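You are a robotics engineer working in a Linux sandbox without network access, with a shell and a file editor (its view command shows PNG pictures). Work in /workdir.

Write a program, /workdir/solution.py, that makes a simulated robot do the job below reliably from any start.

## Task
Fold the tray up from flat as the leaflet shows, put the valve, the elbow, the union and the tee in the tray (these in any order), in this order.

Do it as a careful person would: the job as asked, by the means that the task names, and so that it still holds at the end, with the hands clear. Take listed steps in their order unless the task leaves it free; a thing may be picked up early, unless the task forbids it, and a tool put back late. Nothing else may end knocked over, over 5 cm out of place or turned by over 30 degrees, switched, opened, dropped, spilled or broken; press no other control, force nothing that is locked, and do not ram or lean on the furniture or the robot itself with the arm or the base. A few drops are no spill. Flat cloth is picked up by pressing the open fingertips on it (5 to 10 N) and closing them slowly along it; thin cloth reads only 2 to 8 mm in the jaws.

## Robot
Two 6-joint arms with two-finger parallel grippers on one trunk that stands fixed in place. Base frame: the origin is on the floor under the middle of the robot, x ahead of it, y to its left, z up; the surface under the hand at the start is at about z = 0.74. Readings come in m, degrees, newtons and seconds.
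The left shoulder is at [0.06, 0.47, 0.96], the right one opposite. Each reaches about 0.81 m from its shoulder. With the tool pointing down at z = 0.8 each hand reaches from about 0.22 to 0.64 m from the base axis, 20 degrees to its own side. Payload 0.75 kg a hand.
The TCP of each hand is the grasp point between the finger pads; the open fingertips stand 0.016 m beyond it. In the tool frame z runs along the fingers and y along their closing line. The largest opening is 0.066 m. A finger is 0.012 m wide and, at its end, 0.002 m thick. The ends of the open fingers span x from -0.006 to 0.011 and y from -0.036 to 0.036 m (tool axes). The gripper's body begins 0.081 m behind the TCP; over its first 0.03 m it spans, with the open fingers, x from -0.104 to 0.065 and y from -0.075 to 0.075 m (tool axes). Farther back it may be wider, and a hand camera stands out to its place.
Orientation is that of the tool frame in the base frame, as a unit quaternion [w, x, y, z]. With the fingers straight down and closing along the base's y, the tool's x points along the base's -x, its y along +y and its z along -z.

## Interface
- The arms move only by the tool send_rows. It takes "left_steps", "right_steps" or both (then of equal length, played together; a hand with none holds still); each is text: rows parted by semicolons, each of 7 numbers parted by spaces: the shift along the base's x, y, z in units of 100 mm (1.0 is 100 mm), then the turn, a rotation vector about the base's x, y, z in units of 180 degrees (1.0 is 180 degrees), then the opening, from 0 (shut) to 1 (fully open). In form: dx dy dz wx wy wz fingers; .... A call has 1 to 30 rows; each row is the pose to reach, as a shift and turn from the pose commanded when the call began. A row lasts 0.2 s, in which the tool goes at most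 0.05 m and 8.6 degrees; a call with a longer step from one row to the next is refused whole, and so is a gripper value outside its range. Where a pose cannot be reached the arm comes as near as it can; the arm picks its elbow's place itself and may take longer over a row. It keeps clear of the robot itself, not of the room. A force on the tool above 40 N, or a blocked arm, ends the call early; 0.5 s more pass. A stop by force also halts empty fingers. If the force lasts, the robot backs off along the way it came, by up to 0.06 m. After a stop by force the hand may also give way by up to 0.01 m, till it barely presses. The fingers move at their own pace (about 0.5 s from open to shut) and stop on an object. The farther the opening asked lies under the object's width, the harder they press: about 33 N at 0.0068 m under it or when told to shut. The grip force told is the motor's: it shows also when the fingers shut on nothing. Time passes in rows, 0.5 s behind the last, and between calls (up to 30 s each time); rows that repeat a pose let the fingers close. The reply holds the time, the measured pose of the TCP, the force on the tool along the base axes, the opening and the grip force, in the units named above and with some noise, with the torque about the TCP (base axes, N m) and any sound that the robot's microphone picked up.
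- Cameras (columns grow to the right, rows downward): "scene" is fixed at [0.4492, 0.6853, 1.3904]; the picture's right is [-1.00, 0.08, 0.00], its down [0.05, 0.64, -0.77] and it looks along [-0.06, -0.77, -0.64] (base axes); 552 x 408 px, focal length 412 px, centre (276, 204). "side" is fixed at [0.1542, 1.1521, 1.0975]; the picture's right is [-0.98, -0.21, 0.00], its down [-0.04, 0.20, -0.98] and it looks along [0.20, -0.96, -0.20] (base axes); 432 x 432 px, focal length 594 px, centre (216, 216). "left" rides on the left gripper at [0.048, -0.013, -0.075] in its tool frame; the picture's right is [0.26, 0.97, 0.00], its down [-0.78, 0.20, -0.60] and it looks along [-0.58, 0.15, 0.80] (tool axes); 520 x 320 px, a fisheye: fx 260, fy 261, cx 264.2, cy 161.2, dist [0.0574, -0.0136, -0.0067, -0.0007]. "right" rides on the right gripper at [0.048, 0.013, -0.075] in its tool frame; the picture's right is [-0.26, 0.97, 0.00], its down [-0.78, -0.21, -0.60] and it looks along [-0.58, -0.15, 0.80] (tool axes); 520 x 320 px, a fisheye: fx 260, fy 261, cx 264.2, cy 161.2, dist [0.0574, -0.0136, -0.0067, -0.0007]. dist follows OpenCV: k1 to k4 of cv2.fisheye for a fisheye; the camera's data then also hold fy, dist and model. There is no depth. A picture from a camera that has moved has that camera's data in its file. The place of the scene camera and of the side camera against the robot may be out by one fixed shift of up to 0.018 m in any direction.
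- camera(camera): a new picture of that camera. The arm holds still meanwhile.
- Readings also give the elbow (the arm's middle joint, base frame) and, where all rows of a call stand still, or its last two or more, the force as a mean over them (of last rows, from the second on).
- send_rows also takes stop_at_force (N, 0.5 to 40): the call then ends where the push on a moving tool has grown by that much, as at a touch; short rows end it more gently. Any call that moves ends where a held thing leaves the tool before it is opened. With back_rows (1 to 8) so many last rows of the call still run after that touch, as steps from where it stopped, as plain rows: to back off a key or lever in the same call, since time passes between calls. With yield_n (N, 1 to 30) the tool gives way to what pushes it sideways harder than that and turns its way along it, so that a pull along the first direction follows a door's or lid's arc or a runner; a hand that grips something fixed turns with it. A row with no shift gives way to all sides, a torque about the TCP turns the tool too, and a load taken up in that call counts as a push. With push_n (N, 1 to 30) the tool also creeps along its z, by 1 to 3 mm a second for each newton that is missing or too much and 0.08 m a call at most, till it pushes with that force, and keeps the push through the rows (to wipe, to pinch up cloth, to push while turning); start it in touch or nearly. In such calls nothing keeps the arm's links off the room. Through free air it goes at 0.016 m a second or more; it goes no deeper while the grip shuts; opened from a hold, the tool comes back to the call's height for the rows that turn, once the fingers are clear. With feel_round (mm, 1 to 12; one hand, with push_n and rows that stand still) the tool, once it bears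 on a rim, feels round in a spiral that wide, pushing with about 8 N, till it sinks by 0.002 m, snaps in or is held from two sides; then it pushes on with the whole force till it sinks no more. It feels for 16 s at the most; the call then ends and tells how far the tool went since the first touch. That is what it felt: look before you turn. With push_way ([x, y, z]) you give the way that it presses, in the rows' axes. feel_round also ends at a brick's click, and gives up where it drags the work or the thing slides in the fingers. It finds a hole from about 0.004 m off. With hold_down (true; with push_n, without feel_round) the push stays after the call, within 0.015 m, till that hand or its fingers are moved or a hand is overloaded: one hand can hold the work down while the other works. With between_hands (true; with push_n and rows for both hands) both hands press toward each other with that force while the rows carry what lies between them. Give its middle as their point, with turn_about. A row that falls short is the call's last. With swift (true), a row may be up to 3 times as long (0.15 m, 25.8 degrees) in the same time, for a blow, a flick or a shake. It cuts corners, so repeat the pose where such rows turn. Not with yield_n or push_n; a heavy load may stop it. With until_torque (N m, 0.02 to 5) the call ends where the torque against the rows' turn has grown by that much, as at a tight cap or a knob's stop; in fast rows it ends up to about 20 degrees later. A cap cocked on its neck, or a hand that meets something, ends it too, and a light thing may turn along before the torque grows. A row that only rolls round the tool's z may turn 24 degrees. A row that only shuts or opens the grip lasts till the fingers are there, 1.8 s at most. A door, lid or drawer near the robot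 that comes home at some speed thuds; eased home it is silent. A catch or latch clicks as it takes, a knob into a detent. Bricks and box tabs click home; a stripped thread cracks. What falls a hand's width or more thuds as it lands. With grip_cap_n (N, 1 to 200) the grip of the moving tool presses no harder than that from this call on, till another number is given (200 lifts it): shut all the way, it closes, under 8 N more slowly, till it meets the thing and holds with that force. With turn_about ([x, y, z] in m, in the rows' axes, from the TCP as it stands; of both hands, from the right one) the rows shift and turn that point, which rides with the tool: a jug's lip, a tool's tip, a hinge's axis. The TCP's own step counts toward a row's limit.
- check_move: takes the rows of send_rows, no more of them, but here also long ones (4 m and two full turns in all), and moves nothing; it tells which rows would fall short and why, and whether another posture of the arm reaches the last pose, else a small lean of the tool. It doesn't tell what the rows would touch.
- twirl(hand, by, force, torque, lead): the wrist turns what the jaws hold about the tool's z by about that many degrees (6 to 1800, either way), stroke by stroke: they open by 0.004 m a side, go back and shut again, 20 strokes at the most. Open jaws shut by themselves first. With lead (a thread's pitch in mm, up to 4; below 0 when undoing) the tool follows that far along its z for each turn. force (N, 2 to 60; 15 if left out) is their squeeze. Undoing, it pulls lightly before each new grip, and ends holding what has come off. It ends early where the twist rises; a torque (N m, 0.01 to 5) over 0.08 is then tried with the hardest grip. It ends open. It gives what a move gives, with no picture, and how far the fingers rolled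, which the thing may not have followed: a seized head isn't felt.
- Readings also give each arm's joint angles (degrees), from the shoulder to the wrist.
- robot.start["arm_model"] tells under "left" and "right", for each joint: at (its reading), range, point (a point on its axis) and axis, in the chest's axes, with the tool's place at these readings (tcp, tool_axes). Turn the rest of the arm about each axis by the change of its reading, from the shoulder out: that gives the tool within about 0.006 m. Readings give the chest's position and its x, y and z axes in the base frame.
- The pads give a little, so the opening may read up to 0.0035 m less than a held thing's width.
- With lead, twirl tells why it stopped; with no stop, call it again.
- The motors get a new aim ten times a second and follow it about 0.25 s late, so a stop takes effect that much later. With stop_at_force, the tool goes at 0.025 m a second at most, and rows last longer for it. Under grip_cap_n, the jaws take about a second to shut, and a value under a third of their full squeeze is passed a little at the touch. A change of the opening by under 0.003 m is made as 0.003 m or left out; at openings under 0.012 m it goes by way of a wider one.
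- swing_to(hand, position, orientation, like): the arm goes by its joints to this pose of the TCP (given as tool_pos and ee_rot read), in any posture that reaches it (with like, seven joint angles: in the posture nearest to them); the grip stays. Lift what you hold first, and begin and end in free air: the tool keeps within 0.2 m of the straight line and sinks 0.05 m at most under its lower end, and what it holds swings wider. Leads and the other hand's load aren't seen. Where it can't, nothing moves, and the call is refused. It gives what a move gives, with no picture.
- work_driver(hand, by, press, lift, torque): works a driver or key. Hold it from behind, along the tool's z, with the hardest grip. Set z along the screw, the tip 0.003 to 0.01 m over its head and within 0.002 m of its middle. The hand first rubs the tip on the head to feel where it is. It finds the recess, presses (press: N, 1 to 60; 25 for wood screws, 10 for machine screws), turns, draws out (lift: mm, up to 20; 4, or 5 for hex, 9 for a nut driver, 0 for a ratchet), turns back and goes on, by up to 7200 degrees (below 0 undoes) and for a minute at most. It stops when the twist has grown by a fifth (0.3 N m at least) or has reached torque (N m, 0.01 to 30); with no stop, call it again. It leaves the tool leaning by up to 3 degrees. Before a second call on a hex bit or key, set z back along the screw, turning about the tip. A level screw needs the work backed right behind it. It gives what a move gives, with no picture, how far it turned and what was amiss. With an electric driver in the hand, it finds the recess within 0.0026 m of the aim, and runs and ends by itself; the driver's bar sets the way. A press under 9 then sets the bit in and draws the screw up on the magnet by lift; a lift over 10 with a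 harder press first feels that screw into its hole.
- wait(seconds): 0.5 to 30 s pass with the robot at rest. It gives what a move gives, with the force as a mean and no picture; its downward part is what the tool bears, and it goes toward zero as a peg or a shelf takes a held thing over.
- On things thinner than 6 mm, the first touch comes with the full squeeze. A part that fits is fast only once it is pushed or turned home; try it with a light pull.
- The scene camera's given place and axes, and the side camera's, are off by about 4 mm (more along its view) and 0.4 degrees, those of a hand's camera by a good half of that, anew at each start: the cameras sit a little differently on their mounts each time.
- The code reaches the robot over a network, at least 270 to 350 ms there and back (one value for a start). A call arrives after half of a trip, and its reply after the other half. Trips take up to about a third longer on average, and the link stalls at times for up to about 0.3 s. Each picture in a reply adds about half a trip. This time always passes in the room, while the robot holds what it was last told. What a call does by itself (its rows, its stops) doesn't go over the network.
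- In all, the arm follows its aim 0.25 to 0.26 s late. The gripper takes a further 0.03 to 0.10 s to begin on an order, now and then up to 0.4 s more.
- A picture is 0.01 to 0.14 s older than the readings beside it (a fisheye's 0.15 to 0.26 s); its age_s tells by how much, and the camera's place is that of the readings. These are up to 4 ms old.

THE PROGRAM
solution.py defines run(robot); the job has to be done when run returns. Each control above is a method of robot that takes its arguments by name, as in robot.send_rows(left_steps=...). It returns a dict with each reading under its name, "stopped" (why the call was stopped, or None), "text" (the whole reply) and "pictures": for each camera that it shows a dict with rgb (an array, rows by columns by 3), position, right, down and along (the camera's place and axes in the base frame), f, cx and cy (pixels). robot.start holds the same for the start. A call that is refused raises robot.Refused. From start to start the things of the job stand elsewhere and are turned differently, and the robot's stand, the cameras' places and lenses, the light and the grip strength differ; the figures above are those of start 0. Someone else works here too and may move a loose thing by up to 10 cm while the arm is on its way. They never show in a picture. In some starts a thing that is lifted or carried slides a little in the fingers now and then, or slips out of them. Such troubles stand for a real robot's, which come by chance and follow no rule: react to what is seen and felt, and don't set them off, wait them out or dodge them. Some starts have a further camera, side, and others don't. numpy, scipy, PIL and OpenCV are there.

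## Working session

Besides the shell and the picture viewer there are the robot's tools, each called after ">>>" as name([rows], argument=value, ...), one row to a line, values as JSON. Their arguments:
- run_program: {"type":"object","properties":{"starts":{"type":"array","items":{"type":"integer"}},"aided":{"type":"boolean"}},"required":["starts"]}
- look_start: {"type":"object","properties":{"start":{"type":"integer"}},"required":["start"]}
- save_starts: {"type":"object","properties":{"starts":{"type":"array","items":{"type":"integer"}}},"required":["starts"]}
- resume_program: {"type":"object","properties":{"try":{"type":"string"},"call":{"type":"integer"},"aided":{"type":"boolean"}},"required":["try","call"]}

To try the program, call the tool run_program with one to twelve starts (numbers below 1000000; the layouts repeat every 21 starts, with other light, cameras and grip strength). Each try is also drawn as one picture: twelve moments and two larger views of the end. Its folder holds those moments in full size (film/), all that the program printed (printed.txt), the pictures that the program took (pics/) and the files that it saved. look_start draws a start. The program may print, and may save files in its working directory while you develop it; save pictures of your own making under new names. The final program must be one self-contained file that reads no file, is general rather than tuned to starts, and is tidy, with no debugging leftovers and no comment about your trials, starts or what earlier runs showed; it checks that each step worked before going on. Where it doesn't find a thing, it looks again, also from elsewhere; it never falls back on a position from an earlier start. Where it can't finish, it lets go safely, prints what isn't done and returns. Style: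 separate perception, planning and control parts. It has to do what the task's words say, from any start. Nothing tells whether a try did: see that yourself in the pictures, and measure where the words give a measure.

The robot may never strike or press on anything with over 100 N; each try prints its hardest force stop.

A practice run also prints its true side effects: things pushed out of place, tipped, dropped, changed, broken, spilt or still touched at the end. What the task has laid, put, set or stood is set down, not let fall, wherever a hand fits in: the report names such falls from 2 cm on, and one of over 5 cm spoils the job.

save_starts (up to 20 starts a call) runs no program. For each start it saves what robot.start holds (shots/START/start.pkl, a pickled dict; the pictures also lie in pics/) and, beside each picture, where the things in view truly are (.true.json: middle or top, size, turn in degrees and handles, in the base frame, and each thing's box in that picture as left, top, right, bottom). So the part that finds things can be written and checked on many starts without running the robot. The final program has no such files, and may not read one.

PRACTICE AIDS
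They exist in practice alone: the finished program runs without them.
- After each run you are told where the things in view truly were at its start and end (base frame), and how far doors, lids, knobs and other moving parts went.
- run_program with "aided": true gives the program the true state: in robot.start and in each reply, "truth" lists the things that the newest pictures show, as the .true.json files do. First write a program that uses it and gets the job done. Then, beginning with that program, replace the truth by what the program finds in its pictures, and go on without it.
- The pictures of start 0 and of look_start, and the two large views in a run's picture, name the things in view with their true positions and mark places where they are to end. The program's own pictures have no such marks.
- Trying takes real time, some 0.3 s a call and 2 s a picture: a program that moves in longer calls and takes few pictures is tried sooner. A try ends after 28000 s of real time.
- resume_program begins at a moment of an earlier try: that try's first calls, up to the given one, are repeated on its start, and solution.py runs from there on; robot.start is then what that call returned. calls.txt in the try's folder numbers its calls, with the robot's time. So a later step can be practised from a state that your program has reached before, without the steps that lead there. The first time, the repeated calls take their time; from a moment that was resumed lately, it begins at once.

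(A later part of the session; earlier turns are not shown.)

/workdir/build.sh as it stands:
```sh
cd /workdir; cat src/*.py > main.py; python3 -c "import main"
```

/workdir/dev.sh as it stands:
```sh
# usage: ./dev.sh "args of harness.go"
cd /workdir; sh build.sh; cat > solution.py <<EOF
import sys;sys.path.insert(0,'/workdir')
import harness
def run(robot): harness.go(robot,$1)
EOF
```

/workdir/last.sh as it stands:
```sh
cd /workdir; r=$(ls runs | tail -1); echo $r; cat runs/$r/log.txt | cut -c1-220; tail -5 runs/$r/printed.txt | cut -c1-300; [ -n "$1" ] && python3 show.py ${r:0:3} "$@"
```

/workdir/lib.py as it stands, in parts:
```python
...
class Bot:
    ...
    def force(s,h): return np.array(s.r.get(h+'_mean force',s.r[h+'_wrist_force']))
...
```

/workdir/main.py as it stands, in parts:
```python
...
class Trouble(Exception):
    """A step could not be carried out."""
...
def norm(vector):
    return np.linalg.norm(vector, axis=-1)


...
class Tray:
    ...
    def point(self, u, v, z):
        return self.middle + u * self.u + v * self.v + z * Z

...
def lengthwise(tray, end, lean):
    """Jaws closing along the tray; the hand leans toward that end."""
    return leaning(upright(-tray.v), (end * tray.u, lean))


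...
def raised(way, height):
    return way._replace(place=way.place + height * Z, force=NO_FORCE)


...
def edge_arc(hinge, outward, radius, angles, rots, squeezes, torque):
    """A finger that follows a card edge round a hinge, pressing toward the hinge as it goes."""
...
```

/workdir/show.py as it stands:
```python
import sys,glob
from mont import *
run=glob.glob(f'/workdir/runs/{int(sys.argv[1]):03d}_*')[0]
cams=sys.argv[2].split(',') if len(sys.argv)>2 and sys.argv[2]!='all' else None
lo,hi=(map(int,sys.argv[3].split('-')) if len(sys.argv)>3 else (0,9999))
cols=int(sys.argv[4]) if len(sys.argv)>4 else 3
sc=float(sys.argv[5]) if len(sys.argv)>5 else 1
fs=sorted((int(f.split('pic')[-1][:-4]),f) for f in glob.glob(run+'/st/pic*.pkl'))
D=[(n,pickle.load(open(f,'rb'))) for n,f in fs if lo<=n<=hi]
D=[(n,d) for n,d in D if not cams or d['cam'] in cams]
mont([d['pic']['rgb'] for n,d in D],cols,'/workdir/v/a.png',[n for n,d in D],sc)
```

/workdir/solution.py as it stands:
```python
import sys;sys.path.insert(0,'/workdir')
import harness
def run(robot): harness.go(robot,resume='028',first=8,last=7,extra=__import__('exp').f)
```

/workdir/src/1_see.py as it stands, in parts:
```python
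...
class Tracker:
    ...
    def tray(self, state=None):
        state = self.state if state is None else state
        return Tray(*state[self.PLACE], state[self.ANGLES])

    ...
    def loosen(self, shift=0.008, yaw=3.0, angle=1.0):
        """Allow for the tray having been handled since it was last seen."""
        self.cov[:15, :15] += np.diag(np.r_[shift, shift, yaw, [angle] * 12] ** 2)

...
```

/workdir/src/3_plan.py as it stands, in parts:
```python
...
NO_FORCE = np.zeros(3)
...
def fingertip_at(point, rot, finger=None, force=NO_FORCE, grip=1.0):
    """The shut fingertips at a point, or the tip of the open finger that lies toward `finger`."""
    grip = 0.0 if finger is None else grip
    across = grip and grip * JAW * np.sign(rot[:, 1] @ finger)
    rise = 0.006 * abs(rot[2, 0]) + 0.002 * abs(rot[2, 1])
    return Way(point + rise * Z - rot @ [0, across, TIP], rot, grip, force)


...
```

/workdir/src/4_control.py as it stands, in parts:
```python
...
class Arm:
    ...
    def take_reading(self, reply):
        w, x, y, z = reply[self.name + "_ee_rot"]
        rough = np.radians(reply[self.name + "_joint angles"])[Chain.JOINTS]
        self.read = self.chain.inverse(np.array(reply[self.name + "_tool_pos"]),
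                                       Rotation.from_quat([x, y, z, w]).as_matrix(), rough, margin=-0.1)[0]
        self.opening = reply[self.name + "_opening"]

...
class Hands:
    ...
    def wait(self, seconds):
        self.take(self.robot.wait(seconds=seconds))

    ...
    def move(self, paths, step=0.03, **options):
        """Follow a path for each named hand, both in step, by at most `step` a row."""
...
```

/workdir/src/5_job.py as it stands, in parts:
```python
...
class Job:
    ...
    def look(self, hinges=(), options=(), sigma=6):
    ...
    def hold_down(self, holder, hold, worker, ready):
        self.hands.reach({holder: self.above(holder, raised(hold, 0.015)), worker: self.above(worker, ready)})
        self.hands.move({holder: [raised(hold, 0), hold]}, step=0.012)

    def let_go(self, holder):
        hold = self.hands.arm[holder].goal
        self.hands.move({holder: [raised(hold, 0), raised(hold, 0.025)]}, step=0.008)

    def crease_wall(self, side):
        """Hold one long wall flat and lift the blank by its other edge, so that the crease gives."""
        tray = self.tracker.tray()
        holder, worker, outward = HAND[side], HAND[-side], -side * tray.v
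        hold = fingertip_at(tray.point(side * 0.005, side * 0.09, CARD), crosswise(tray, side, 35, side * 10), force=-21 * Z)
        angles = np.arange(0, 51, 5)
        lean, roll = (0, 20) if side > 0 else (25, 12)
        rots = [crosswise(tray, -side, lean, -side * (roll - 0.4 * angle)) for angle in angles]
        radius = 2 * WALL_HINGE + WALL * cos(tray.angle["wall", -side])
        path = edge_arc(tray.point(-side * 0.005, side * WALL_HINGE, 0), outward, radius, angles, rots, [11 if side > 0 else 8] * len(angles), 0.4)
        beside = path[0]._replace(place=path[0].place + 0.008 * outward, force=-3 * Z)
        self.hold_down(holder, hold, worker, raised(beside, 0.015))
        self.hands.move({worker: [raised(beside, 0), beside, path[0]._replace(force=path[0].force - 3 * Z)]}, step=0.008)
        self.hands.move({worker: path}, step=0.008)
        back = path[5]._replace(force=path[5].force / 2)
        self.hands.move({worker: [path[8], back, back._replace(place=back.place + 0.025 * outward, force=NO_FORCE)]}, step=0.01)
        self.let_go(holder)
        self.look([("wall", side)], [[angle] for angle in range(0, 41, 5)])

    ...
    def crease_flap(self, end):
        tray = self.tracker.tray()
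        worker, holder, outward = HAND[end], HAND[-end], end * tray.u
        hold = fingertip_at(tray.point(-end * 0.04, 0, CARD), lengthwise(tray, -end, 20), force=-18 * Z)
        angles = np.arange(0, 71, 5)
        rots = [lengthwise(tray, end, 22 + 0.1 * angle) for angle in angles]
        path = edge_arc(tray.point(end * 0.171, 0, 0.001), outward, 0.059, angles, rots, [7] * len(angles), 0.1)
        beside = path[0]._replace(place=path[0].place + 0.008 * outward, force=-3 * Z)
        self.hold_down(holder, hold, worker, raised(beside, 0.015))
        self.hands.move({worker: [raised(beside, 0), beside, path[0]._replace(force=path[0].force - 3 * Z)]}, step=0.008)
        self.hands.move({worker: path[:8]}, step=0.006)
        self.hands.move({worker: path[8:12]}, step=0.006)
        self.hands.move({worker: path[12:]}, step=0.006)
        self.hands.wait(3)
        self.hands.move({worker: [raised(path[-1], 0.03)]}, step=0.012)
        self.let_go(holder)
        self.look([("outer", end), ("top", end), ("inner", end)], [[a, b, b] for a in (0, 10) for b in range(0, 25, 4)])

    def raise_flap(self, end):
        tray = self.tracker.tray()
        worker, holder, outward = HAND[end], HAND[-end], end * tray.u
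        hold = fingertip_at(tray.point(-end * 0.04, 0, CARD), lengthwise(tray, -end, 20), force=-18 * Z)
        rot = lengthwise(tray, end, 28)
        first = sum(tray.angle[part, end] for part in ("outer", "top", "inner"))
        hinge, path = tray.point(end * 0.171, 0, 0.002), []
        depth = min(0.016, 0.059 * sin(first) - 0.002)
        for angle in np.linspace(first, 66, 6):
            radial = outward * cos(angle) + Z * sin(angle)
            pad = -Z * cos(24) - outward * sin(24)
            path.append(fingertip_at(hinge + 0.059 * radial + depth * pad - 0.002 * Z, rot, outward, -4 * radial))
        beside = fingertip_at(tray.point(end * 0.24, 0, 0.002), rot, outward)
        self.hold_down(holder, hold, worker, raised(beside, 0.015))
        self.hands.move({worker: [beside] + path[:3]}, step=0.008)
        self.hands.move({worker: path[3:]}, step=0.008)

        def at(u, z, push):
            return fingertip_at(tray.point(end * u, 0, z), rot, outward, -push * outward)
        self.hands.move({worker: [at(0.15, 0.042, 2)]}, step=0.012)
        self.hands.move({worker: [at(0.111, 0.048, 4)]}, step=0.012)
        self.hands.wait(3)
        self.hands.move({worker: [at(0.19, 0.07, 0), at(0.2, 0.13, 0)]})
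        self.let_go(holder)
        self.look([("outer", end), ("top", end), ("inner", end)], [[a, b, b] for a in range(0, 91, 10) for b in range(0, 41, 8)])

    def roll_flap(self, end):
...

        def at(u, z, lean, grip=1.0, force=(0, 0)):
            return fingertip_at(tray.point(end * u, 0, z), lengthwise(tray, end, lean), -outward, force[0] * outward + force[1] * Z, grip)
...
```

>>> resume_program(try="028_start0", call=98, aided=true)

```text
start 0: the program ran to its end; ended at 339 s after 37 calls; force stops 0; side effects: none; picture: runs/031_start0/film.png
truly, at the start (base frame, m): tray middle [0.347, -0.01, 0.741], turned 78.0 degrees; valve middle [0.398, 0.339, 0.763], turned 95.0 degrees; tray inside top [0.344, -0.009, 0.743], turned 78.0 degrees; elbow middle [0.296, -0.331, 0.752], turned -92.0 degrees; union middle [0.54, 0.269, 0.761], turned 174.0 degrees; tee middle [0.375, -0.342, 0.752], turned 66.0 degrees; tray right outer wall middle [0.375, 0.125, 0.741], turned to 0.0 degrees (shut 90.0, open 0.0); tray right wall top middle [0.382, 0.156, 0.741], turned to 0.0 degrees (shut 90.0, open 0.0); tray right back ear middle [0.278, 0.144, 0.741], turned to 0.0 degrees (shut 90.0, open 0.0); tray right inner wall middle [0.388, 0.188, 0.741], turned to 0.0 degrees (shut 90.0, open 0.0); tray back wall middle [0.249, 0.01, 0.741], turned to -0.0 degrees (shut 90.0, open 0.0); tray right front ear middle [0.472, 0.104, 0.741], turned to 0.0 degrees (shut 90.0, open 0.0); tray front wall middle [0.446, -0.03, 0.741], turned to 0.0 degrees (shut 90.0, open 0.0); tray left outer wall middle [0.32, -0.145, 0.741], turned to 0.0 degrees (shut 90.0, open 0.0); tray left wall top middle [0.313, -0.176, 0.741], turned to 0.0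 degrees (shut 90.0, open 0.0); tray left inner wall middle [0.307, -0.208, 0.741], turned to 0.0 degrees (shut 90.0, open 0.0)
truly, at the end (base frame, m): tray middle [0.415, 0.005, 0.741], turned 103.0 degrees; valve middle [0.398, 0.339, 0.763], turned 95.0 degrees; tray inside top [0.411, 0.004, 0.743], turned 103.0 degrees; elbow middle [0.296, -0.331, 0.752], turned -92.0 degrees; union middle [0.54, 0.269, 0.761], turned 174.0 degrees; tee middle [0.375, -0.342, 0.752], turned 66.0 degrees; tray left inner wall middle [0.461, -0.188, 0.755], turned to 27.4 degrees (shut 90.0, open 0.0); tray right inner wall middle [0.369, 0.197, 0.757], turned to 22.6 degrees (shut 90.0, open 0.0); tray left front ear middle [0.487, -0.093, 0.775], turned to 78.1 degrees (shut 90.0, open 0.0); tray left back ear middle [0.395, -0.113, 0.776], turned to 81.0 degrees (shut 90.0, open 0.0); tray right back ear middle [0.344, 0.101, 0.776], turned to 79.9 degrees (shut 90.0, open 0.0); tray right front ear middle [0.435, 0.123, 0.775], turned to 79.6 degrees (shut 90.0, open 0.0); tray left wall top middle [0.455, -0.161, 0.742], turned to -0.5 degrees (shut 90.0, open 0.0); tray right wall top middle [0.376, 0.17, 0.742], turned to 8.2 degrees (shut 90.0, open 0.0); tray left outer wall middle [0.447, -0.129, 0.742], turned to 0.5 degrees (shut 90.0, open 0.0); tray right outer wall middle [0.383, 0.138, 0.742], turned to 0.0 degrees (shut 90.0, open 0.0)
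truly, parts that move: tray right outer wall turns from 90 (shut) to 0 (open) degrees: 0 at the start, 0 to 2.2 on the way, 0 at the end; tray right wall top turns from 90 (shut) to 0 (open) degrees: 0 at the start, 0 to 24 on the way, 8.2 at the end; tray right back ear turns from 90 (shut) to 0 (open) degrees: 0 at the start, 0 to 79.9 on the way, 79.9 at the end; tray right inner wall turns from 90 (shut) to 0 (open) degrees: 0 at the start, 0 to 47.8 on the way, 22.6 at the end; tray back wall turns from 90 (shut) to 0 (open) degrees: -0 at the start, -0 to 76.2 on the way, 76.2 at the end; tray right front ear turns from 90 (shut) to 0 (open) degrees: 0 at the start, 0 to 79.7 on the way, 79.6 at the end; tray front wall turns from 90 (shut) to 0 (open) degrees: 0 at the start, 0 to 77.7 on the way, 77.6 at the end; tray left outer wall turns from 90 (shut) to 0 (open) degrees: 0 at the start, 0 to 2.4 on the way, 0.5 at the end
```

```bash
cd /workdir && ./last.sh | sed 's/W 7[0-9] 7[0-9] E [0-9 ]*L/L/'
```

```text
031_start0
== step 8 at call 98 t=262.0
[99] r e=[1 0 2]/0.3 l e=[2 2 2]/0.4 (414 6 13.3) L 0 0 -0 R 0 0? -0?
[100] l e=[0 2 0]/0.3 (414 6 13.3) L 0 0 -0 R 0 0? -0?
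[101] r e=[ 0 -1  3]/0.3 F=[-1  1 27] (414 7 13.3) L 0 0 -0 R 0 0? -0?
[102] l e=[-1  2  1]/0.3 F=[1 0 8] (414 7 13.3) L 0 0 -0 R 0 0? -0?
[103] l e=[-1  1  1]/0.4 F=[18 -2  8] (414 6 13.3) L 0 0 -0 R 0 0? -0?
[104] l e=[-1  2  2]/0.5 F=[16 -1 -2] (414 6 13.3) L 0 0 -0 R 0 0? -0?
[105] l e=[-2  2  1]/0.6 F=[12  2 -2] (415 5 13.3) L 0 0 -0 R 0 0? -0?
[106] l e=[-2  2  0]/0.7 F=[11  4 -2] (415 5 13.3) L 2 0 -0 R 0 0? -0?
[107] l e=[-1  2  0]/0.9 F=[ 9  3 -1] (415 5 13.3) L 2 2 2 R 0 0? -0?
[108] l e=[-1  1  0]/0.7 F=[7 2 0] (415 5 13.3) L 1 9 8 R 0 0? -0?
[109] l e=[ 1  2 -1]/0.4 F=[ 6  3 -1] (415 5 13.3) L 2 12 11 R 0 0? -0?
[110] l e=[ 3  2 -2]/0.5 F=[9 1 0] (415 5 13.3) L 2 16 15 R 0 0? -0?
[111] l e=[ 3  2 -2]/0.6 F=[10  1  3] (415 5 13.3) L -0 24 21 R 0 0? -0?
[112] l e=[3 2 0]/0.6 F=[9 0 6] (415 5 13.3) L -0 24 32 R 0 0? -0?
[113] l e=[4 3 0]/1.0 F=[ 9 -1 10] (415 5 13.3) L -0 22 44 R 0 0? -0?
[115] l e=[-1  1  3]/0.3 (415 5 13.3) L 0 8 23 R 0 0? -0?
[116] r e=[ 0  0 -1]/0.1 (415 5 13.3) L 0 8 23 R 0 0? -0?
[117] l e=[0 2 2]/0.6 r e=[-1  0  2]/0.5 (415 5 13.0) W 78? 76? E 80 80 78 81 L 0 8 23 R 0 0 -0
[118] l e=[0 0 1]/0.6 r e=[ 1 -1  2]/0.3 (415 5 13.3) L 0 8? 23? R 0 0 -0
[119] l e=[ 2 -1  1]/0.4 F=[ 7 -2 35] (415 5 13.3) L 0 8? 23? R 0 0 -0
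[120] r e=[ 0 -2  3]/0.3 F=[-1 -4 11] (415 5 13.3) L 0 8? 23? R 0 0 -0
[121] r e=[-2  1  3]/0.3 F=[-17 -10  17] (415 5 13.3) L 0 8? 23? R 0 0 -0
[122] r e=[-2  1  3]/0.3 F=[-15  -5  -1] (415 5 13.3) L 0 8? 23? R 0 0 -0
[123] r e=[-1  1  2]/0.5 F=[-13   0  -2] (415 5 13.3) L 0 8? 23? R 0 0 -0
[124] r e=[-1  0 -1]/1.4 F=[-13   4  -2] (415 5 13.3) L 0 8? 23? R 1 0 -0
[125] r e=[-2  1 -1]/1.3 F=[-13   5  -1] (415 5 13.3) L 0 8? 23? R 2 1 0
[126] r e=[-3  0 -1]/1.4 F=[-11   5   0] (415 5 13.3) L 0 8? 23? R -0 8 8
[127] r e=[-4  0 -1]/1.2 F=[-9  5  1] (415 5 13.3) L 0 8? 23? R -0 12 12
[128] r e=[-7  0 -4]/1.0 F=[-10   2   2] (415 5 13.3) L 0 8? 23? R -0 15 17
[129] r e=[-9  1 -4]/0.9 F=[-8  0  2] (415 5 13.3) L 0 8? 23? R -0 15 26
[130] r e=[-12   1  -4]/1.3 F=[-7  0  2] (415 5 13.3) L 0 8? 23? R -0 15 34
[131] r e=[-12   1  -2]/1.4 F=[-7 -2  7] (415 5 13.3) L 0 8? 23? R -0 12 49
[133] r e=[ 2 -1  1]/0.3 (415 5 13.3) L 0 8? 23? R 0 -0 27
[134] l e=[-1 -2  0]/0.4 (415 5 13.3) L 0 8? 23? R 0 -0 27
[135] l e=[0 1 2]/0.5 r e=[-2  1  1]/0.3 (415 5 13.0) W 78? 76? E 80 80 78 81 L 0 8 23 R 0 -0 27
```

```bash
cd /workdir
python3 - <<'EOF'
p='/workdir/src/5_job.py';s=open(p).read()
a=s.index('        angles = np.arange(0, 71, 5)');b=s.index('        self.hands.wait(3)\n        self.hands.move({worker: [raised(path[-1], 0.03)]}')
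s=s[:a]+'''        angles = np.r_[0, 2, 5, 10:66:5]
        rots = [lengthwise(tray, end, 22 + 0.1 * angle) for angle in angles]
        path = edge_arc(tray.point(end * 0.171, 0, 0), outward, 0.059, angles, rots, 14 - angles / 10, 0.05)
        beside = path[0]._replace(place=path[0].place + 0.008 * outward, force=-2 * Z)
        self.hold_down(holder, hold, worker, raised(beside, 0.015))
        self.hands.move({worker: [raised(beside, 0), beside, path[0]._replace(force=path[0].force - 3 * Z)]}, step=0.008)
        self.hands.move({worker: path}, step=0.004)
'''+s[b:]
s=s.replace('''        self.hands.move({holder: [raised(hold, 0), hold]}, step=0.012)
''','''        self.hands.move({holder: [raised(hold, 0), hold._replace(force=-12 * Z)]}, step=0.012)
        more = np.clip(norm(hold.force) + 9 - self.hands.arm[holder].force[2], 0, 16)
        self.hands.move({holder: [hold._replace(force=-(12 + more) * Z)]}, step=0.012)
''').replace("force=-18 * Z","force=-21 * Z")
s=s.replace('''        first = sum(tray.angle[part, end] for part in ("outer", "top", "inner"))
''','''        first = sum(tray.angle[part, end] for part in ("outer", "top", "inner"))
        if first < 10:
            raise Trouble("flat")
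''').replace('''        def at(u, z, lean, grip''','''        if tray.angle["outer", end] < 25:
            raise Trouble("low")

        def at(u, z, lean, grip''')
s=s.replace("outward, -4 * radial))","outward, -6 * radial))")
open(p,'w').write(s)
p='/workdir/src/4_control.py';s=open(p).read()
s=s.replace('''        self.opening = reply[self.name + "_opening"]''','''        self.opening, self.force = reply[self.name + "_opening"], np.array(reply[self.name + "_wrist_force"])''')
open(p,'w').write(s)
p='/workdir/src/1_see.py';s=open(p).read()
s=s.replace("self.cov[:15, :15] += np.diag(np.r_[shift, shift, yaw, [angle] * 12] ** 2)","self.cov[:9, :9] += np.diag(np.r_[shift, shift, yaw, [angle] * 6] ** 2)")
open(p,'w').write(s)
EOF
sh dev.sh "resume='028',first=8,last=10"
```

```text
(no output)
```

>>> resume_program(try="028_start0", call=98, aided=true)

```text
start 0: the program ran to its end; ended at 327 s after 26 calls; force stops 0; side effects: none; picture: runs/032_start0/film.png
truly, at the start (base frame, m): tray middle [0.347, -0.01, 0.741], turned 78.0 degrees; valve middle [0.398, 0.339, 0.763], turned 95.0 degrees; tray inside top [0.344, -0.009, 0.743], turned 78.0 degrees; elbow middle [0.296, -0.331, 0.752], turned -92.0 degrees; union middle [0.54, 0.269, 0.761], turned 174.0 degrees; tee middle [0.375, -0.342, 0.752], turned 66.0 degrees; tray right outer wall middle [0.375, 0.125, 0.741], turned to 0.0 degrees (shut 90.0, open 0.0); tray right wall top middle [0.382, 0.156, 0.741], turned to 0.0 degrees (shut 90.0, open 0.0); tray right back ear middle [0.278, 0.144, 0.741], turned to 0.0 degrees (shut 90.0, open 0.0); tray right inner wall middle [0.388, 0.188, 0.741], turned to 0.0 degrees (shut 90.0, open 0.0); tray back wall middle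 [0.249, 0.01, 0.741], turned to -0.0 degrees (shut 90.0, open 0.0); tray right front ear middle [0.472, 0.104, 0.741], turned to 0.0 degrees (shut 90.0, open 0.0); tray front wall middle [0.446, -0.03, 0.741], turned to 0.0 degrees (shut 90.0, open 0.0); tray left outer wall middle [0.32, -0.145, 0.741], turned to 0.0 degrees (shut 90.0, open 0.0); tray left wall top middle [0.313, -0.176, 0.741], turned to 0.0 degrees (shut 90.0, open 0.0); tray left inner wall middle [0.307, -0.208, 0.741], turned to 0.0 degrees (shut 90.0, open 0.0)
truly, at the end (base frame, m): tray middle [0.416, 0.006, 0.741], turned 103.0 degrees; valve middle [0.398, 0.339, 0.763], turned 95.0 degrees; tray inside top [0.412, 0.005, 0.743], turned 103.0 degrees; elbow middle [0.296, -0.331, 0.752], turned -92.0 degrees; union middle [0.54, 0.269, 0.761], turned 174.0 degrees; tee middle [0.375, -0.342, 0.752], turned 66.0 degrees; tray right inner wall middle [0.374, 0.183, 0.775], turned to 19.0 degrees (shut 90.0, open 0.0); tray right back ear middle [0.343, 0.105, 0.776], turned to 75.5 degrees (shut 90.0, open 0.0); tray right front ear middle [0.436, 0.125, 0.775], turned to 79.7 degrees (shut 90.0, open 0.0); tray left front ear middle [0.487, -0.092, 0.775], turned to 78.0 degrees (shut 90.0, open 0.0); tray left back ear middle [0.395, -0.112, 0.776], turned to 80.9 degrees (shut 90.0, open 0.0); tray right wall top middle [0.377, 0.17, 0.746], turned to 47.2 degrees (shut 90.0, open 0.0); tray left inner wall middle [0.462, -0.19, 0.742], turned to -0.0 degrees (shut 90.0, open 0.0); tray left wall top middle [0.455, -0.159, 0.742], turned to 0.1 degrees (shut 90.0, open 0.0); tray right outer wall middle [0.384, 0.14, 0.742], turned to 1.7 degrees (shut 90.0, open 0.0); tray left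 outer wall middle [0.448, -0.128, 0.742], turned to 0.0 degrees (shut 90.0, open 0.0)
truly, parts that move: tray right outer wall turns from 90 (shut) to 0 (open) degrees: 0 at the start, 0 to 15.4 on the way, 1.7 at the end; tray right wall top turns from 90 (shut) to 0 (open) degrees: 0 at the start, 0 to 79.6 on the way, 47.2 at the end; tray right back ear turns from 90 (shut) to 0 (open) degrees: 0 at the start, 0 to 80.2 on the way, 75.5 at the end; tray right inner wall turns from 90 (shut) to 0 (open) degrees: 0 at the start, 0 to 39.9 on the way, 19 at the end; tray back wall turns from 90 (shut) to 0 (open) degrees: -0 at the start, -0 to 76.2 on the way, 76.2 at the end; tray right front ear turns from 90 (shut) to 0 (open) degrees: 0 at the start, 0 to 79.9 on the way, 79.7 at the end; tray front wall turns from 90 (shut) to 0 (open) degrees: 0 at the start, 0 to 77.7 on the way, 77.6 at the end; tray left outer wall turns from 90 (shut) to 0 (open) degrees: 0 at the start, 0 to 0 on the way, 0 at the end
```

```bash
cd /workdir && ./last.sh
```

```text
032_start0
== step 8 at call 98 t=262.0
[99] r e=[1 0 2]/0.3 l e=[2 2 2]/0.4 (414 6 13.3) W 78 76 E 80 80 78 81 L 0 0 -0 R 0 0? -0?
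[100] l e=[0 2 0]/0.3 (414 6 13.3) W 78 76 E 80 80 78 81 L 0 0 -0 R 0 0? -0?
[101] r e=[ 0 -2  3]/0.2 F=[-2  0 22] (414 6 13.3) W 78 76 E 80 80 78 81 L 0 0 -0 R 0 0? -0?
[102] r e=[ 0 -2  3]/0.3 F=[-2  0 28] (414 6 13.3) W 78 76 E 80 80 78 81 L 0 0 -0 R 0 0? -0?
[103] l e=[0 0 1]/0.5 F=[19 -4 10] (414 6 13.3) W 78 76 E 80 80 78 81 L 0 0 -0 R 0 0? -0?
[104] l e=[3 1 0]/0.6 F=[8 0 6] (415 5 13.3) W 78 76 E 80 80 78 81 L -0 24 37 R 0 0? -0?
[106] l e=[-2  1  2]/0.5 (415 5 13.3) W 78 76 E 80 80 78 81 L 0 8 17 R 0 0? -0?
[107] r e=[ 0 -1  0]/0.3 (415 5 13.3) W 78 76 E 80 80 78 81 L 0 8 17 R 0 0? -0?
[108] l e=[-1  1  3]/0.9 r e=[-1  0  3]/0.3 (415 5 13.0) W 78? 76? E 80 80 78 81 L 0 8 17 R 0 0 -0
[110] FIT True 209 244 (416 4 13.2) W 79 77 E 84 86 84 88 L 2 -3 -2 R 1 -1 -1 
      true (415 5 13.0) W 78? 76? E 80 80 78 81 L 0 8 17 R 0 0 -0
[110] FIT True 253 253 (417 4 13.2) W 79 77 E 84 86 83 87 L -1 13 13 R 1 -2 -1 
      true (415 5 13.0) W 78? 76? E 80 80 78 81 L 0 8 17 R 0 0 -0
== step 9 at call 110 t=293.0
[111] r e=[0 0 1]/0.2 l e=[ 3  1 -1]/0.5 (415 5 13.3) W 78 76 E 80 80 78 81 L 0 8 17 R 0 0? -0?
[112] l e=[-2  1  1]/0.3 (415 5 13.3) W 78 76 E 80 80 78 81 L 0 8 17 R 0 0? -0?
[113] r e=[-1 -1  3]/0.2 F=[-3 -1 22] (415 5 13.3) W 78 76 E 80 80 78 81 L 0 8 17 R 0 0? -0?
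[114] r e=[-1 -1  3]/0.2 F=[-2  0 30] (415 5 13.3) W 78 76 E 80 80 78 81 L 0 8 17 R 0 0? -0?
[115] l e=[-6 -5 -1]/0.9 F=[ 1 -1 -2] (415 5 13.3) W 78 76 E 80 80 78 81 L 4 14 24 R 0 0? -0?
[116] l e=[ 0 -4 -3]/0.9 F=[ 4 -1  1] (415 5 13.3) W 78 76 E 80 80 78 81 L 10 19 30 R 0 0? -0?
[117] l e=[-1 -1  1]/0.5 F=[ 6 -1  2] (415 5 13.3) W 78 76 E 80 80 78 81 L 15 80 40 R 0 0? -0?
[118] l e=[-9 -6  6]/1.3 F=[ 2 -2  0] (415 5 13.3) W 78 76 E 80 80 78 81 L 2 47 19 R 0 0? -0?
[120] l e=[-4  0  4]/0.2 (415 5 13.3) W 78 76 E 80 76 78 81 L 2? 47 19 R 0 0 -0?
[121] r e=[-1  0 -1]/0.3 (416 6 13.3) W 78 76 E 80 76 78 81 L 2? 47 19 R 0 0 -0?
[122] l e=[-3  0  2]/0.5 r e=[0 0 2]/0.4 (416 6 13.0) W 78? 76? E 80 76 78 81 L 2 47 19 R 0 0 -0
[124] FIT True 205 249 (417 5 13.3) W 79 77 E 84 85 82 87 L 0 12 13 R 1 -2 -1 
      true (416 6 13.0) W 78? 76? E 80 76 78 81 L 2 47 19 R 0 0 -0
[124] FIT True 249 246 (417 5 13.3) W 79 77 E 84 85 81 87 L 2 34 34 R 1 -2 -1 
      true (416 6 13.0) W 78? 76? E 80 76 78 81 L 2 47 19 R 0 0 -0
== step 10 at call 124 t=325.9
Traceback (most recent call last):
  File "/workdir/harness.py", line 76, in go
    step()
    ~~~~^^
  File "/workdir/main.py", line 901, in <lambda>
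    lambda: self.crease_flap(1), lambda: self.raise_flap(1), lambda: self.roll_flap(1), lambda: self.crease_flap(-1), lambda: self.raise_flap(-1), lambda: self.roll_flap(-1)]
                                                                     ~~~~~~~~~~~~~~^^^
  File "/workdir/main.py", line 880, in roll_flap
    raise Trouble("low")
main.Trouble: low
```

```bash
cd /workdir
python3 - <<'EOF'
p='/workdir/src/5_job.py';s=open(p).read()
a=s.index('        self.hands.move({worker: [beside] + path[:3]}, step=0.008)');b=s.index('        self.let_go(holder)\n        self.look([("outer", end), ("top", end), ("inner", end)], [[a, b, b] for a in range(0, 91, 10)')
s=s[:a]+'''        self.hands.move({worker: [beside] + path}, step=0.008)
        pull = flap_pull(tray, end)
        self.hands.move({worker: [pull[0]] * 4}, step=0.008)
        print("opening", self.hands.arm[worker].opening)
        self.hands.move({worker: pull[:5]}, step=0.01)
        self.hands.move({worker: pull[5:]}, step=0.01)
        self.hands.wait(5)
        loose = pull[4]._replace(force=NO_FORCE)
        self.hands.move({worker: [loose, loose._replace(grip=1.0), raised(loose._replace(grip=1.0), 0.05)]})
'''+s[b:]
a=s.index('        def at(u, z, lean, grip');b=s.index('        self.let_go(holder)\n        self.look([("outer", end), ("top", end), ("inner", end)], [[90')
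s=s[:a]+'''        path = flap_roll(tray, end)
        self.hold_down(holder, hold, worker, raised(path[0], 0.06))
        self.hands.move({worker: path[:2]})
        for way in path[2:]:
            self.hands.move({worker: [way]}, step=0.006)
        self.hands.move({worker: [path[-1]] * 4}, step=0.006)
        self.hands.wait(1)
        print("opening", self.hands.arm[worker].opening)
        loose = path[-1]._replace(grip=0.6)
        self.hands.move({worker: [loose] * 3 + [raised(loose, 0.07)]})
'''+s[b:]
open(p,'w').write(s)
p='/workdir/src/3_plan.py';s=open(p).read()
s+='''

def flap_pull(tray, end):
    """The fingers pinch the standing inner wall and draw the outer wall up by it."""
    path, outward = [], end * tray.u
    for outer, inner in zip(np.linspace(10, 92, 9), np.linspace(62, 100, 9)):
        fold = tray.point(end * END_HINGE, 0, CARD / 2) + 0.061 * (outward * cos(outer) + Z * sin(outer))
        onward = Z * cos(outer) - outward * sin(outer)
        path.append(fingertip_at(fold + 0.036 * (outward * cos(inner) + Z * sin(inner)),
                                 lengthwise(tray, end, max(90 - inner, 0)), force=(outer - 10) / 30 * onward))
    return path


ROLL_PATH = [  # inner fingertip (u, z) and outer fingertip (u, z) in mm, force along u and z
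    ((205, 75), (267, 52), (0, 0)),
    ((130, 90), (192, 67), (-1, 0)),
    ((100, 98), (162, 75), (-2, 0)),
    ((80, 90), (142, 67), (-2, -2)),
    ((64, 72), (126, 49), (-1, -3)),
    ((62, 58), (117, 42), (0, -4)),
    ((66, 42), (114, 35), (0, -4)),
    ((74, 28), (113, 26), (0, -4)),
    ((88, 19), (112, 19), (0, -2)),
    ((105, 18), (105, 18), (0, 0)),
]


def flap_roll(tray, end):
    """One finger rolls the inner wall over and down, while the other backs the outer wall."""
    path = []
    for inner, outer, (along, up) in ROLL_PATH:
        across, drop = outer[0] - inner[0], inner[1] - outer[1]
        rot = lengthwise(tray, end, np.degrees(np.arctan2(drop, across)))
        path.append(fingertip_at(tray.point(end * inner[0] / 1000, 0, inner[1] / 1000), rot, -end * tray.u,
                                 along * end * tray.u + up * Z, min(1.0, np.hypot(across, drop) / 66)))
    return path
'''
open(p,'w').write(s)
EOF
sh dev.sh "resume='032',first=9,last=10"
```

```text
(no output)
```

>>> resume_program(try="032_start0", call=110, aided=true)

```text
start 0: the program ran to its end; ended at 352 s after 24 calls; force stops 1, the hardest at 49 N; side effects: van tray is still touched; van tray right side is still touched; van tray right inner is still touched; picture: runs/033_start0/film.png
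truly, at the start (base frame, m): tray middle [0.347, -0.01, 0.741], turned 78.0 degrees; valve middle [0.398, 0.339, 0.763], turned 95.0 degrees; tray inside top [0.344, -0.009, 0.743], turned 78.0 degrees; elbow middle [0.296, -0.331, 0.752], turned -92.0 degrees; union middle [0.54, 0.269, 0.761], turned 174.0 degrees; tee middle [0.375, -0.342, 0.752], turned 66.0 degrees; tray right outer wall middle [0.375, 0.125, 0.741], turned to 0.0 degrees (shut 90.0, open 0.0); tray right wall top middle [0.382, 0.156, 0.741], turned to 0.0 degrees (shut 90.0, open 0.0); tray right back ear middle [0.278, 0.144, 0.741], turned to 0.0 degrees (shut 90.0, open 0.0); tray right inner wall middle [0.388, 0.188, 0.741], turned to 0.0 degrees (shut 90.0, open 0.0); tray back wall middle [0.249, 0.01, 0.741], turned to -0.0 degrees (shut 90.0, open 0.0); tray right front ear middle [0.472, 0.104, 0.741], turned to 0.0 degrees (shut 90.0, open 0.0); tray front wall middle [0.446, -0.03, 0.741], turned to 0.0 degrees (shut 90.0, open 0.0); tray left outer wall middle [0.32, -0.145, 0.741], turned to 0.0 degrees (shut 90.0, open 0.0); tray left wall top middle [0.313, -0.176, 0.741], turned to 0.0 degrees (shut 90.0, open 0.0); tray left inner wall middle [0.307, -0.208, 0.741], turned to 0.0 degrees (shut 90.0, open 0.0)
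truly, at the end (base frame, m): tray middle [0.415, 0.006, 0.741], turned 103.0 degrees; valve middle [0.398, 0.339, 0.763], turned 95.0 degrees; tray inside top [0.411, 0.005, 0.743], turned 103.0 degrees; elbow middle [0.296, -0.331, 0.752], turned -92.0 degrees; union middle [0.54, 0.269, 0.761], turned 174.0 degrees; tee middle [0.375, -0.342, 0.752], turned 66.0 degrees; tray right inner wall middle [0.398, 0.077, 0.8], turned to 73.7 degrees (shut 90.0, open 0.0); tray right wall top middle [0.391, 0.106, 0.803], turned to 23.0 degrees (shut 90.0, open 0.0); tray right outer wall middle [0.39, 0.109, 0.771], turned to 93.4 degrees (shut 90.0, open 0.0); tray right front ear middle [0.439, 0.111, 0.776], turned to 104.4 degrees (shut 90.0, open 0.0); tray right back ear middle [0.346, 0.089, 0.776], turned to 105.4 degrees (shut 90.0, open 0.0); tray left back ear middle [0.395, -0.112, 0.776], turned to 80.9 degrees (shut 90.0, open 0.0); tray left front ear middle [0.487, -0.092, 0.776], turned to 78.0 degrees (shut 90.0, open 0.0); tray front wall middle [0.491, 0.024, 0.77], turned to 76.6 degrees (shut 90.0, open 0.0); tray back wall middle [0.339, -0.012, 0.77], turned to 76.9 degrees (shut 90.0, open 0.0); tray left outer wall middle [0.447, -0.128, 0.742], turned to 0.4 degrees (shut 90.0, open 0.0)
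truly, parts that move: tray right outer wall turns from 90 (shut) to 0 (open) degrees: 0 at the start, 0 to 94.6 on the way, 93.4 at the end; tray right wall top turns from 90 (shut) to 0 (open) degrees: 0 at the start, 0 to 42.1 on the way, 23 at the end; tray right back ear turns from 90 (shut) to 0 (open) degrees: 0 at the start, 0 to 109.8 on the way, 105.4 at the end; tray right inner wall turns from 90 (shut) to 0 (open) degrees: 0 at the start, -4.4 to 73.7 on the way, 73.7 at the end; tray back wall turns from 90 (shut) to 0 (open) degrees: -0 at the start, -0 to 76.9 on the way, 76.9 at the end; tray right front ear turns from 90 (shut) to 0 (open) degrees: 0 at the start, 0 to 107.2 on the way, 104.4 at the end; tray front wall turns from 90 (shut) to 0 (open) degrees: 0 at the start, 0 to 77.7 on the way, 76.6 at the end; tray left outer wall turns from 90 (shut) to 0 (open) degrees: 0 at the start, 0 to 0.5 on the way, 0.4 at the end
```

```bash
cd /workdir && ./last.sh
```

```text
033_start0
== step 9 at call 110 t=293.7
[111] r e=[0 0 2]/0.2 l e=[2 1 0]/0.4 (415 5 13.3) W 78 76 E 80 80 78 81 L 0 8 17 R 0 0? -0?
[112] r e=[-1  0  3]/0.2 F=[-1  1 19] (415 5 13.3) W 78 76 E 80 80 78 81 L 0 8 17 R 0 0? -0?
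[113] r e=[-1  0  3]/0.3 F=[ 0  2 31] (415 5 13.3) W 78 76 E 80 80 78 81 L 0 8 17 R 0 0? -0?
[114] l e=[ 1 -3 -4]/0.8 F=[ 3 -1  2] (415 5 13.3) W 78 76 E 80 80 78 81 L 10 18 29 R 0 0? -0?
[115] l e=[-4 -3  0]/0.4 (415 5 13.3) W 78 76 E 80 80 78 81 L 18 16 27 R 0 0? -0?
opening 0.0018
[116] l e=[-4 -4 -4]/0.2 F=[ -2  -1 -10] (415 5 13.3) W 78 76 E 80 80 78 81 L 57 9 15 R 0 0? -0?
[117] l e=[ 5 -4 -8]/1.5 F=[10 -4 -6] (415 5 13.3) W 76 76 E 103 104 78 81 L 93 3 -4 R 0 0? -0?
[119] l e=[-2  2  2]/0.5 (415 5 13.3) W 76 76 E 80 106? 78 81 L 52 10 8 R 0 0 -0?
[120] r e=[-1  0 -1]/0.4 (415 5 13.3) W 76 76 E 80 106? 78 81 L 52 10 8 R 0 0 -0?
[121] l e=[1 2 2]/0.8 r e=[0 0 2]/0.6 (415 5 13.0) W 76? 76? E 80 80 78 81 L 52 10 8 R 0 0 -0
[123] FIT True 184 245 (417 5 13.3) W 77 77 E 84 86 82 87 L -0 12 13 R 1 -2 -1 
      true (415 5 13.0) W 76? 76? E 80 80 78 81 L 52 10 8 R 0 0 -0
[123] FIT True 265 263 (416 5 13.4) W 77 77 E 84 85 81 87 L 52 10 8 R 2 -2 -1 
      true (415 5 13.0) W 76? 76? E 80 80 78 81 L 52 10 8 R 0 0 -0
== step 10 at call 123 t=329.7
[124] r e=[-1  0  4]/0.2 l e=[-1  1  3]/0.7 (415 5 13.3) W 76 76 E 80? 80? 78 81 L 52 10 8 R 0 0 -0
[125] r e=[ 0  1 -1]/0.5 l e=[ 1 -1 -1]/0.5 (415 5 13.3) W 76 76 E 80 80? 78 81 L 52 10 8 R 0 0 -0?
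[126] r e=[1 1 3]/0.6 F=[-3 -1 25] (415 6 13.3) W 76 76 E 80? 80? 78 81 L 52 10 8 R 0 0 -0
[127] r e=[1 1 3]/0.6 F=[-2 -1 29] (415 6 13.3) W 76 76 E 80? 80? 78 81 L 52 10 8 R 0 0 -0
[128] l e=[-1  0 -2]/0.6 F=[ 3 -2  0] (415 6 13.3) W 75 76 E 84 84 78 81 L 73 12 9 R 0 0? -0?
[129] l e=[-1  0  0]/0.7 F=[ 4 -1  1] (415 6 13.3) W 75 76 E 90 90 78 81 L 90 13 11 R 0 0? -0?
[130] l e=[ 1  1 -1]/0.6 F=[ 4 -2  3] (415 6 13.3) W 75 76 E 104 105 78 81 L 94 23 23 R 0 0? -0?
[131] l e=[ 3  2 -1]/0.6 F=[ 7 -3  7] (415 6 13.3) W 75 76 E 107 110 78 81 L 95 42 35 R 0 0? -0?
[132] l e=[0 4 6]/0.4 F=[ 9 -3 16] (415 6 13.3) W 76 76 E 106 108 78 81 L 94 31 59 R 0 0? -0?
[133] l e=[-3  4 20]/1.6 F=[17 -7 27] (415 6 13.3) W 76 76 E 106 108 78 81 L 94 30 62 R 0 0? -0?
   !! 134 stops so far: 1, the hardest at 49 N
   !! 134 stopped in row 3 (left hand): the force on the tool passed its limit at 49 N (the readings are from after the stop); the commanded pose is now the measured one
[134] l e=[0 0 0]/0.0 (415 6 13.3) W 77 77 E 104 106 78 81 L 94 23 74 R 0 0? -0?
Traceback (most recent call last):
  File "/workdir/harness.py", line 76, in go
    step()
    ~~~~^^
  File "/workdir/main.py", line 934, in <lambda>
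    lambda: self.crease_flap(1), lambda: self.raise_flap(1), lambda: self.roll_flap(1), lambda: self.crease_flap(-1), lambda: self.raise_flap(-1), lambda: self.roll_flap(-1)]
                                                                     ~~~~~~~~~~~~~~^^^
  File "/workdir/main.py", line 922, in roll_flap
    self.hands.move({worker: [way]}, step=0.006)
    ~~~~~~~~~~~~~~~^^^^^^^^^^^^^^^^^^^^^^^^^^^^^
  File "/workdir/harness.py", line 52, in move2
    try: move(self,paths,*a,**kw)
         ~~~~^^^^^^^^^^^^^^^^^^^^
  File "/workdir/main.py", line 686, in move
    self.send(rows, **options)
    ~~~~~~~~~^^^^^^^^^^^^^^^^^
  File "/workdir/main.py", line 703, in send
    raise Trouble(f"a move ended early: {reply['stopped'] or 'out of reach'}")
main.Trouble: a move ended early: stopped in row 3 (left hand): the force on the tool passed its limit at 49 N (the readings are from after the stop); the commanded pose is now the measured one
```

```bash
cd /workdir
python3 - <<'EOF'
p='/workdir/src/5_job.py';s=open(p).read()
a=s.index('        path = flap_roll(tray, end)');b=s.index('        self.hands.move({worker: [path[-1]] * 4}')
s=s[:a]+'''        curl, path = flap_roll(tray, end, CURL_PATH), flap_roll(tray, end, ROLL_PATH)
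        self.hold_down(holder, hold, worker, raised(curl[0], 0.06))
        self.hands.move({worker: curl[:2]})
        self.hands.move({worker: curl[2:]}, step=0.012)
        self.hands.wait(8)
        self.hands.move({worker: [raised(way, 0) for way in curl[-2:1:-1]] + path[:1]}, step=0.02)
        for way in path[1:]:
            self.hands.move({worker: [way]}, step=0.006)
'''+s[b:]
open(p,'w').write(s)
p='/workdir/src/3_plan.py';s=open(p).read()
a=s.index('ROLL_PATH = [');b=s.index('def flap_roll')
s=s[:a]+'''# Inner fingertip (u, z) and outer fingertip (u, z) in mm, and the force along u and z.
CURL_PATH = [
    ((205, 75), (267, 52), (0, 0)),
    ((130, 90), (192, 67), (-1, 0)),
    ((100, 98), (162, 75), (-2, 0)),
    ((80, 90), (142, 67), (-2, -2)),
    ((66, 70), (128, 47), (-1, -4)),
]
ROLL_PATH = [
    ((150, 100), (212, 77), (0, 0)),
    ((105, 100), (167, 77), (-1, 0)),
    ((85, 85), (147, 62), (-1, -1)),
    ((75, 66), (137, 43), (0, -3)),
    ((74, 54), (134, 38), (0, -4)),
    ((75, 42), (128, 32), (1, -4)),
    ((80, 28), (120, 25), (1, -4)),
    ((90, 19), (114, 19), (0, -2)),
    ((105, 18), (105, 18), (0, 0)),
]


'''+s[b:]
s=s.replace("def flap_roll(tray, end):","def flap_roll(tray, end, table):").replace("in ROLL_PATH:","in table:")
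open(p,'w').write(s)
EOF
sh dev.sh "resume='033',first=10,last=10"
```

```text
(no output)
```

>>> resume_program(try="033_start0", call=123, aided=true)

```text
start 0: the program ran to its end; ended at 383 s after 23 calls; force stops 0; side effects: none; picture: runs/034_start0/film.png
truly, at the start (base frame, m): tray middle [0.347, -0.01, 0.741], turned 78.0 degrees; valve middle [0.398, 0.339, 0.763], turned 95.0 degrees; tray inside top [0.344, -0.009, 0.743], turned 78.0 degrees; elbow middle [0.296, -0.331, 0.752], turned -92.0 degrees; union middle [0.54, 0.269, 0.761], turned 174.0 degrees; tee middle [0.375, -0.342, 0.752], turned 66.0 degrees; tray right outer wall middle [0.375, 0.125, 0.741], turned to 0.0 degrees (shut 90.0, open 0.0); tray right wall top middle [0.382, 0.156, 0.741], turned to 0.0 degrees (shut 90.0, open 0.0); tray right back ear middle [0.278, 0.144, 0.741], turned to 0.0 degrees (shut 90.0, open 0.0); tray right inner wall middle [0.388, 0.188, 0.741], turned to 0.0 degrees (shut 90.0, open 0.0); tray back wall middle [0.249, 0.01, 0.741], turned to -0.0 degrees (shut 90.0, open 0.0); tray right front ear middle [0.472, 0.104, 0.741], turned to 0.0 degrees (shut 90.0, open 0.0); tray front wall middle [0.446, -0.03, 0.741], turned to 0.0 degrees (shut 90.0, open 0.0); tray left outer wall middle [0.32, -0.145, 0.741], turned to 0.0 degrees (shut 90.0, open 0.0); tray left wall top middle [0.313, -0.176, 0.741], turned to 0.0 degrees (shut 90.0, open 0.0); tray left inner wall middle [0.307, -0.208, 0.741], turned to 0.0 degrees (shut 90.0, open 0.0)
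truly, at the end (base frame, m): tray middle [0.415, 0.006, 0.741], turned 103.0 degrees; valve middle [0.398, 0.339, 0.763], turned 95.0 degrees; tray inside top [0.411, 0.005, 0.743], turned 103.0 degrees; elbow middle [0.296, -0.331, 0.752], turned -92.0 degrees; union middle [0.54, 0.269, 0.761], turned 174.0 degrees; tee middle [0.375, -0.342, 0.752], turned 66.0 degrees; tray right inner wall middle [0.387, 0.123, 0.812], turned to 66.7 degrees (shut 90.0, open 0.0); tray right wall top middle [0.382, 0.145, 0.792], turned to 22.8 degrees (shut 90.0, open 0.0); tray right outer wall middle [0.386, 0.128, 0.765], turned to 54.2 degrees (shut 90.0, open 0.0); tray left front ear middle [0.486, -0.092, 0.775], turned to 78.0 degrees (shut 90.0, open 0.0); tray left back ear middle [0.398, -0.112, 0.774], turned to 80.9 degrees (shut 90.0, open 0.0); tray left inner wall middle [0.462, -0.19, 0.742], turned to -0.0 degrees (shut 90.0, open 0.0); tray right front ear middle [0.434, 0.124, 0.775], turned to 79.9 degrees (shut 90.0, open 0.0); tray right back ear middle [0.347, 0.102, 0.774], turned to 81.1 degrees (shut 90.0, open 0.0); tray left wall top middle [0.455, -0.159, 0.742], turned to 0.1 degrees (shut 90.0, open 0.0); tray left outer wall middle [0.447, -0.128, 0.742], turned to 0.4 degrees (shut 90.0, open 0.0)
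truly, parts that move: tray right outer wall turns from 90 (shut) to 0 (open) degrees: 0 at the start, 0 to 94.6 on the way, 54.2 at the end; tray right wall top turns from 90 (shut) to 0 (open) degrees: 0 at the start, 0 to 43.1 on the way, 22.8 at the end; tray right back ear turns from 90 (shut) to 0 (open) degrees: 0 at the start, 0 to 109.4 on the way, 81.1 at the end; tray right inner wall turns from 90 (shut) to 0 (open) degrees: 0 at the start, -4.4 to 116 on the way, 66.7 at the end; tray back wall turns from 90 (shut) to 0 (open) degrees: -0 at the start, -0 to 82 on the way, 80.8 at the end; tray right front ear turns from 90 (shut) to 0 (open) degrees: 0 at the start, 0 to 108 on the way, 79.9 at the end; tray front wall turns from 90 (shut) to 0 (open) degrees: 0 at the start, 0 to 82 on the way, 79 at the end; tray left outer wall turns from 90 (shut) to 0 (open) degrees: 0 at the start, 0 to 0.5 on the way, 0.4 at the end
```

```bash
cd /workdir && ./last.sh
```

```text
034_start0
== step 10 at call 123 t=330.5
[124] r e=[-1 -1  3]/0.2 l e=[-1  1  2]/0.2 (415 5 13.3) W 76 76 E 80? 80? 78 81 L 52 10 8 R 0 0 -0
[125] r e=[2 1 0]/0.5 (415 5 13.3) W 76 76 E 80 80 78 81 L 52? 10 8 R 0 0 -0?
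[126] r e=[2 1 3]/0.7 F=[-1  0 22] (415 6 13.3) W 76 76 E 80 80 78 81 L 52? 10 8 R 0 0 -0?
[127] r e=[2 1 3]/0.7 F=[-2  2 30] (415 6 13.3) W 76 76 E 80 80 78 81 L 52? 10 8 R 0 0 -0?
[128] l e=[-2  0  2]/0.1 F=[ 3 -1  0] (415 6 13.3) W 75 76 E 85 85 78 81 L 74 12 9 R 0 0? -0?
[129] l e=[0 2 1]/0.3 F=[ 7 -3  8] (415 6 13.3) W 75 76 E 107 109 78 81 L 95 41 38 R 0 0? -0?
[131] l e=[-1  2  2]/0.3 (415 6 13.3) W 76 76 E 80 80 78 81 L 54 22 20 R 0 0? -0?
[132] l e=[-1  2  1]/0.4 F=[ 2 -2  0] (415 6 13.3) W 75 76 E 85 86 78 81 L 76 24 21 R 0 0? -0?
[133] l e=[-3  2  3]/0.8 F=[ 3 -1  3] (415 6 13.3) W 75 76 E 87 88 78 81 L 83 36 30 R 0 0? -0?
[134] l e=[-4  2  3]/0.9 F=[ 2 -1  4] (415 6 13.3) W 75 76 E 92 89 78 81 L 87 40 52 R 0 0? -0?
[135] l e=[-6  2  5]/1.3 F=[1 0 6] (415 6 13.3) W 76 76 E 96 94 78 81 L 91 28 73 R 0 0? -0?
[136] l e=[-6  3 10]/1.6 F=[ 5 -2 14] (415 6 13.3) W 77 76 E 94 93 78 81 L 91 22 90 R 0 0? -0?
[137] l e=[-8  3 17]/1.9 F=[ 6 -3 21] (415 6 13.3) W 78 77 E 91 91 78 81 L 90 22 101 R 0 0? -0?
[138] l e=[-8  3 23]/2.2 F=[11 -6 25] (415 6 13.3) W 78 78 E 90 90 78 81 L 90 23 108 R 0 0? -0?
[139] l e=[-8  3 24]/2.3 F=[ 5 -3 19] (415 6 13.3) W 79 79 E 90 90 78 81 L 89 26 110 R 0 0? -0?
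[140] l e=[-5  3 23]/1.8 F=[10 -5 21] (415 6 13.3) W 81 81 E 91 91 78 81 L 91 34 114 R 0 0? -0?
opening 0.017
[142] l e=[-1  2  2]/0.5 (415 6 13.3) W 79 81 E 80 81 78 81 L 54 23 67 R 0 0? -0?
[143] r e=[ 0  0 -4]/0.6 (415 6 13.3) W 79 81 E 80 81 78 81 L 54 23 67 R 0 0? -0?
[144] l e=[0 1 1]/0.7 r e=[1 1 0]/0.7 (415 6 13.0) W 79? 81? E 80 81 78 81 L 54 23 67 R 0 0 -0
[146] FIT True 231 265 (417 4 13.4) W 79 81 E 83 85 81 87 L 53 10 7 R 2 -2 -1 
      true (415 6 13.0) W 79? 81? E 80 81 78 81 L 54 23 67 R 0 0 -0
[146] FIT True 235 228 (417 5 13.3) W 80 81 E 84 86 81 87 L 54 43 45 R 2 -3 -1 
      true (415 6 13.0) W 79? 81? E 80 81 78 81 L 54 23 67 R 0 0 -0
== step 11 at call 146 t=381.7
```

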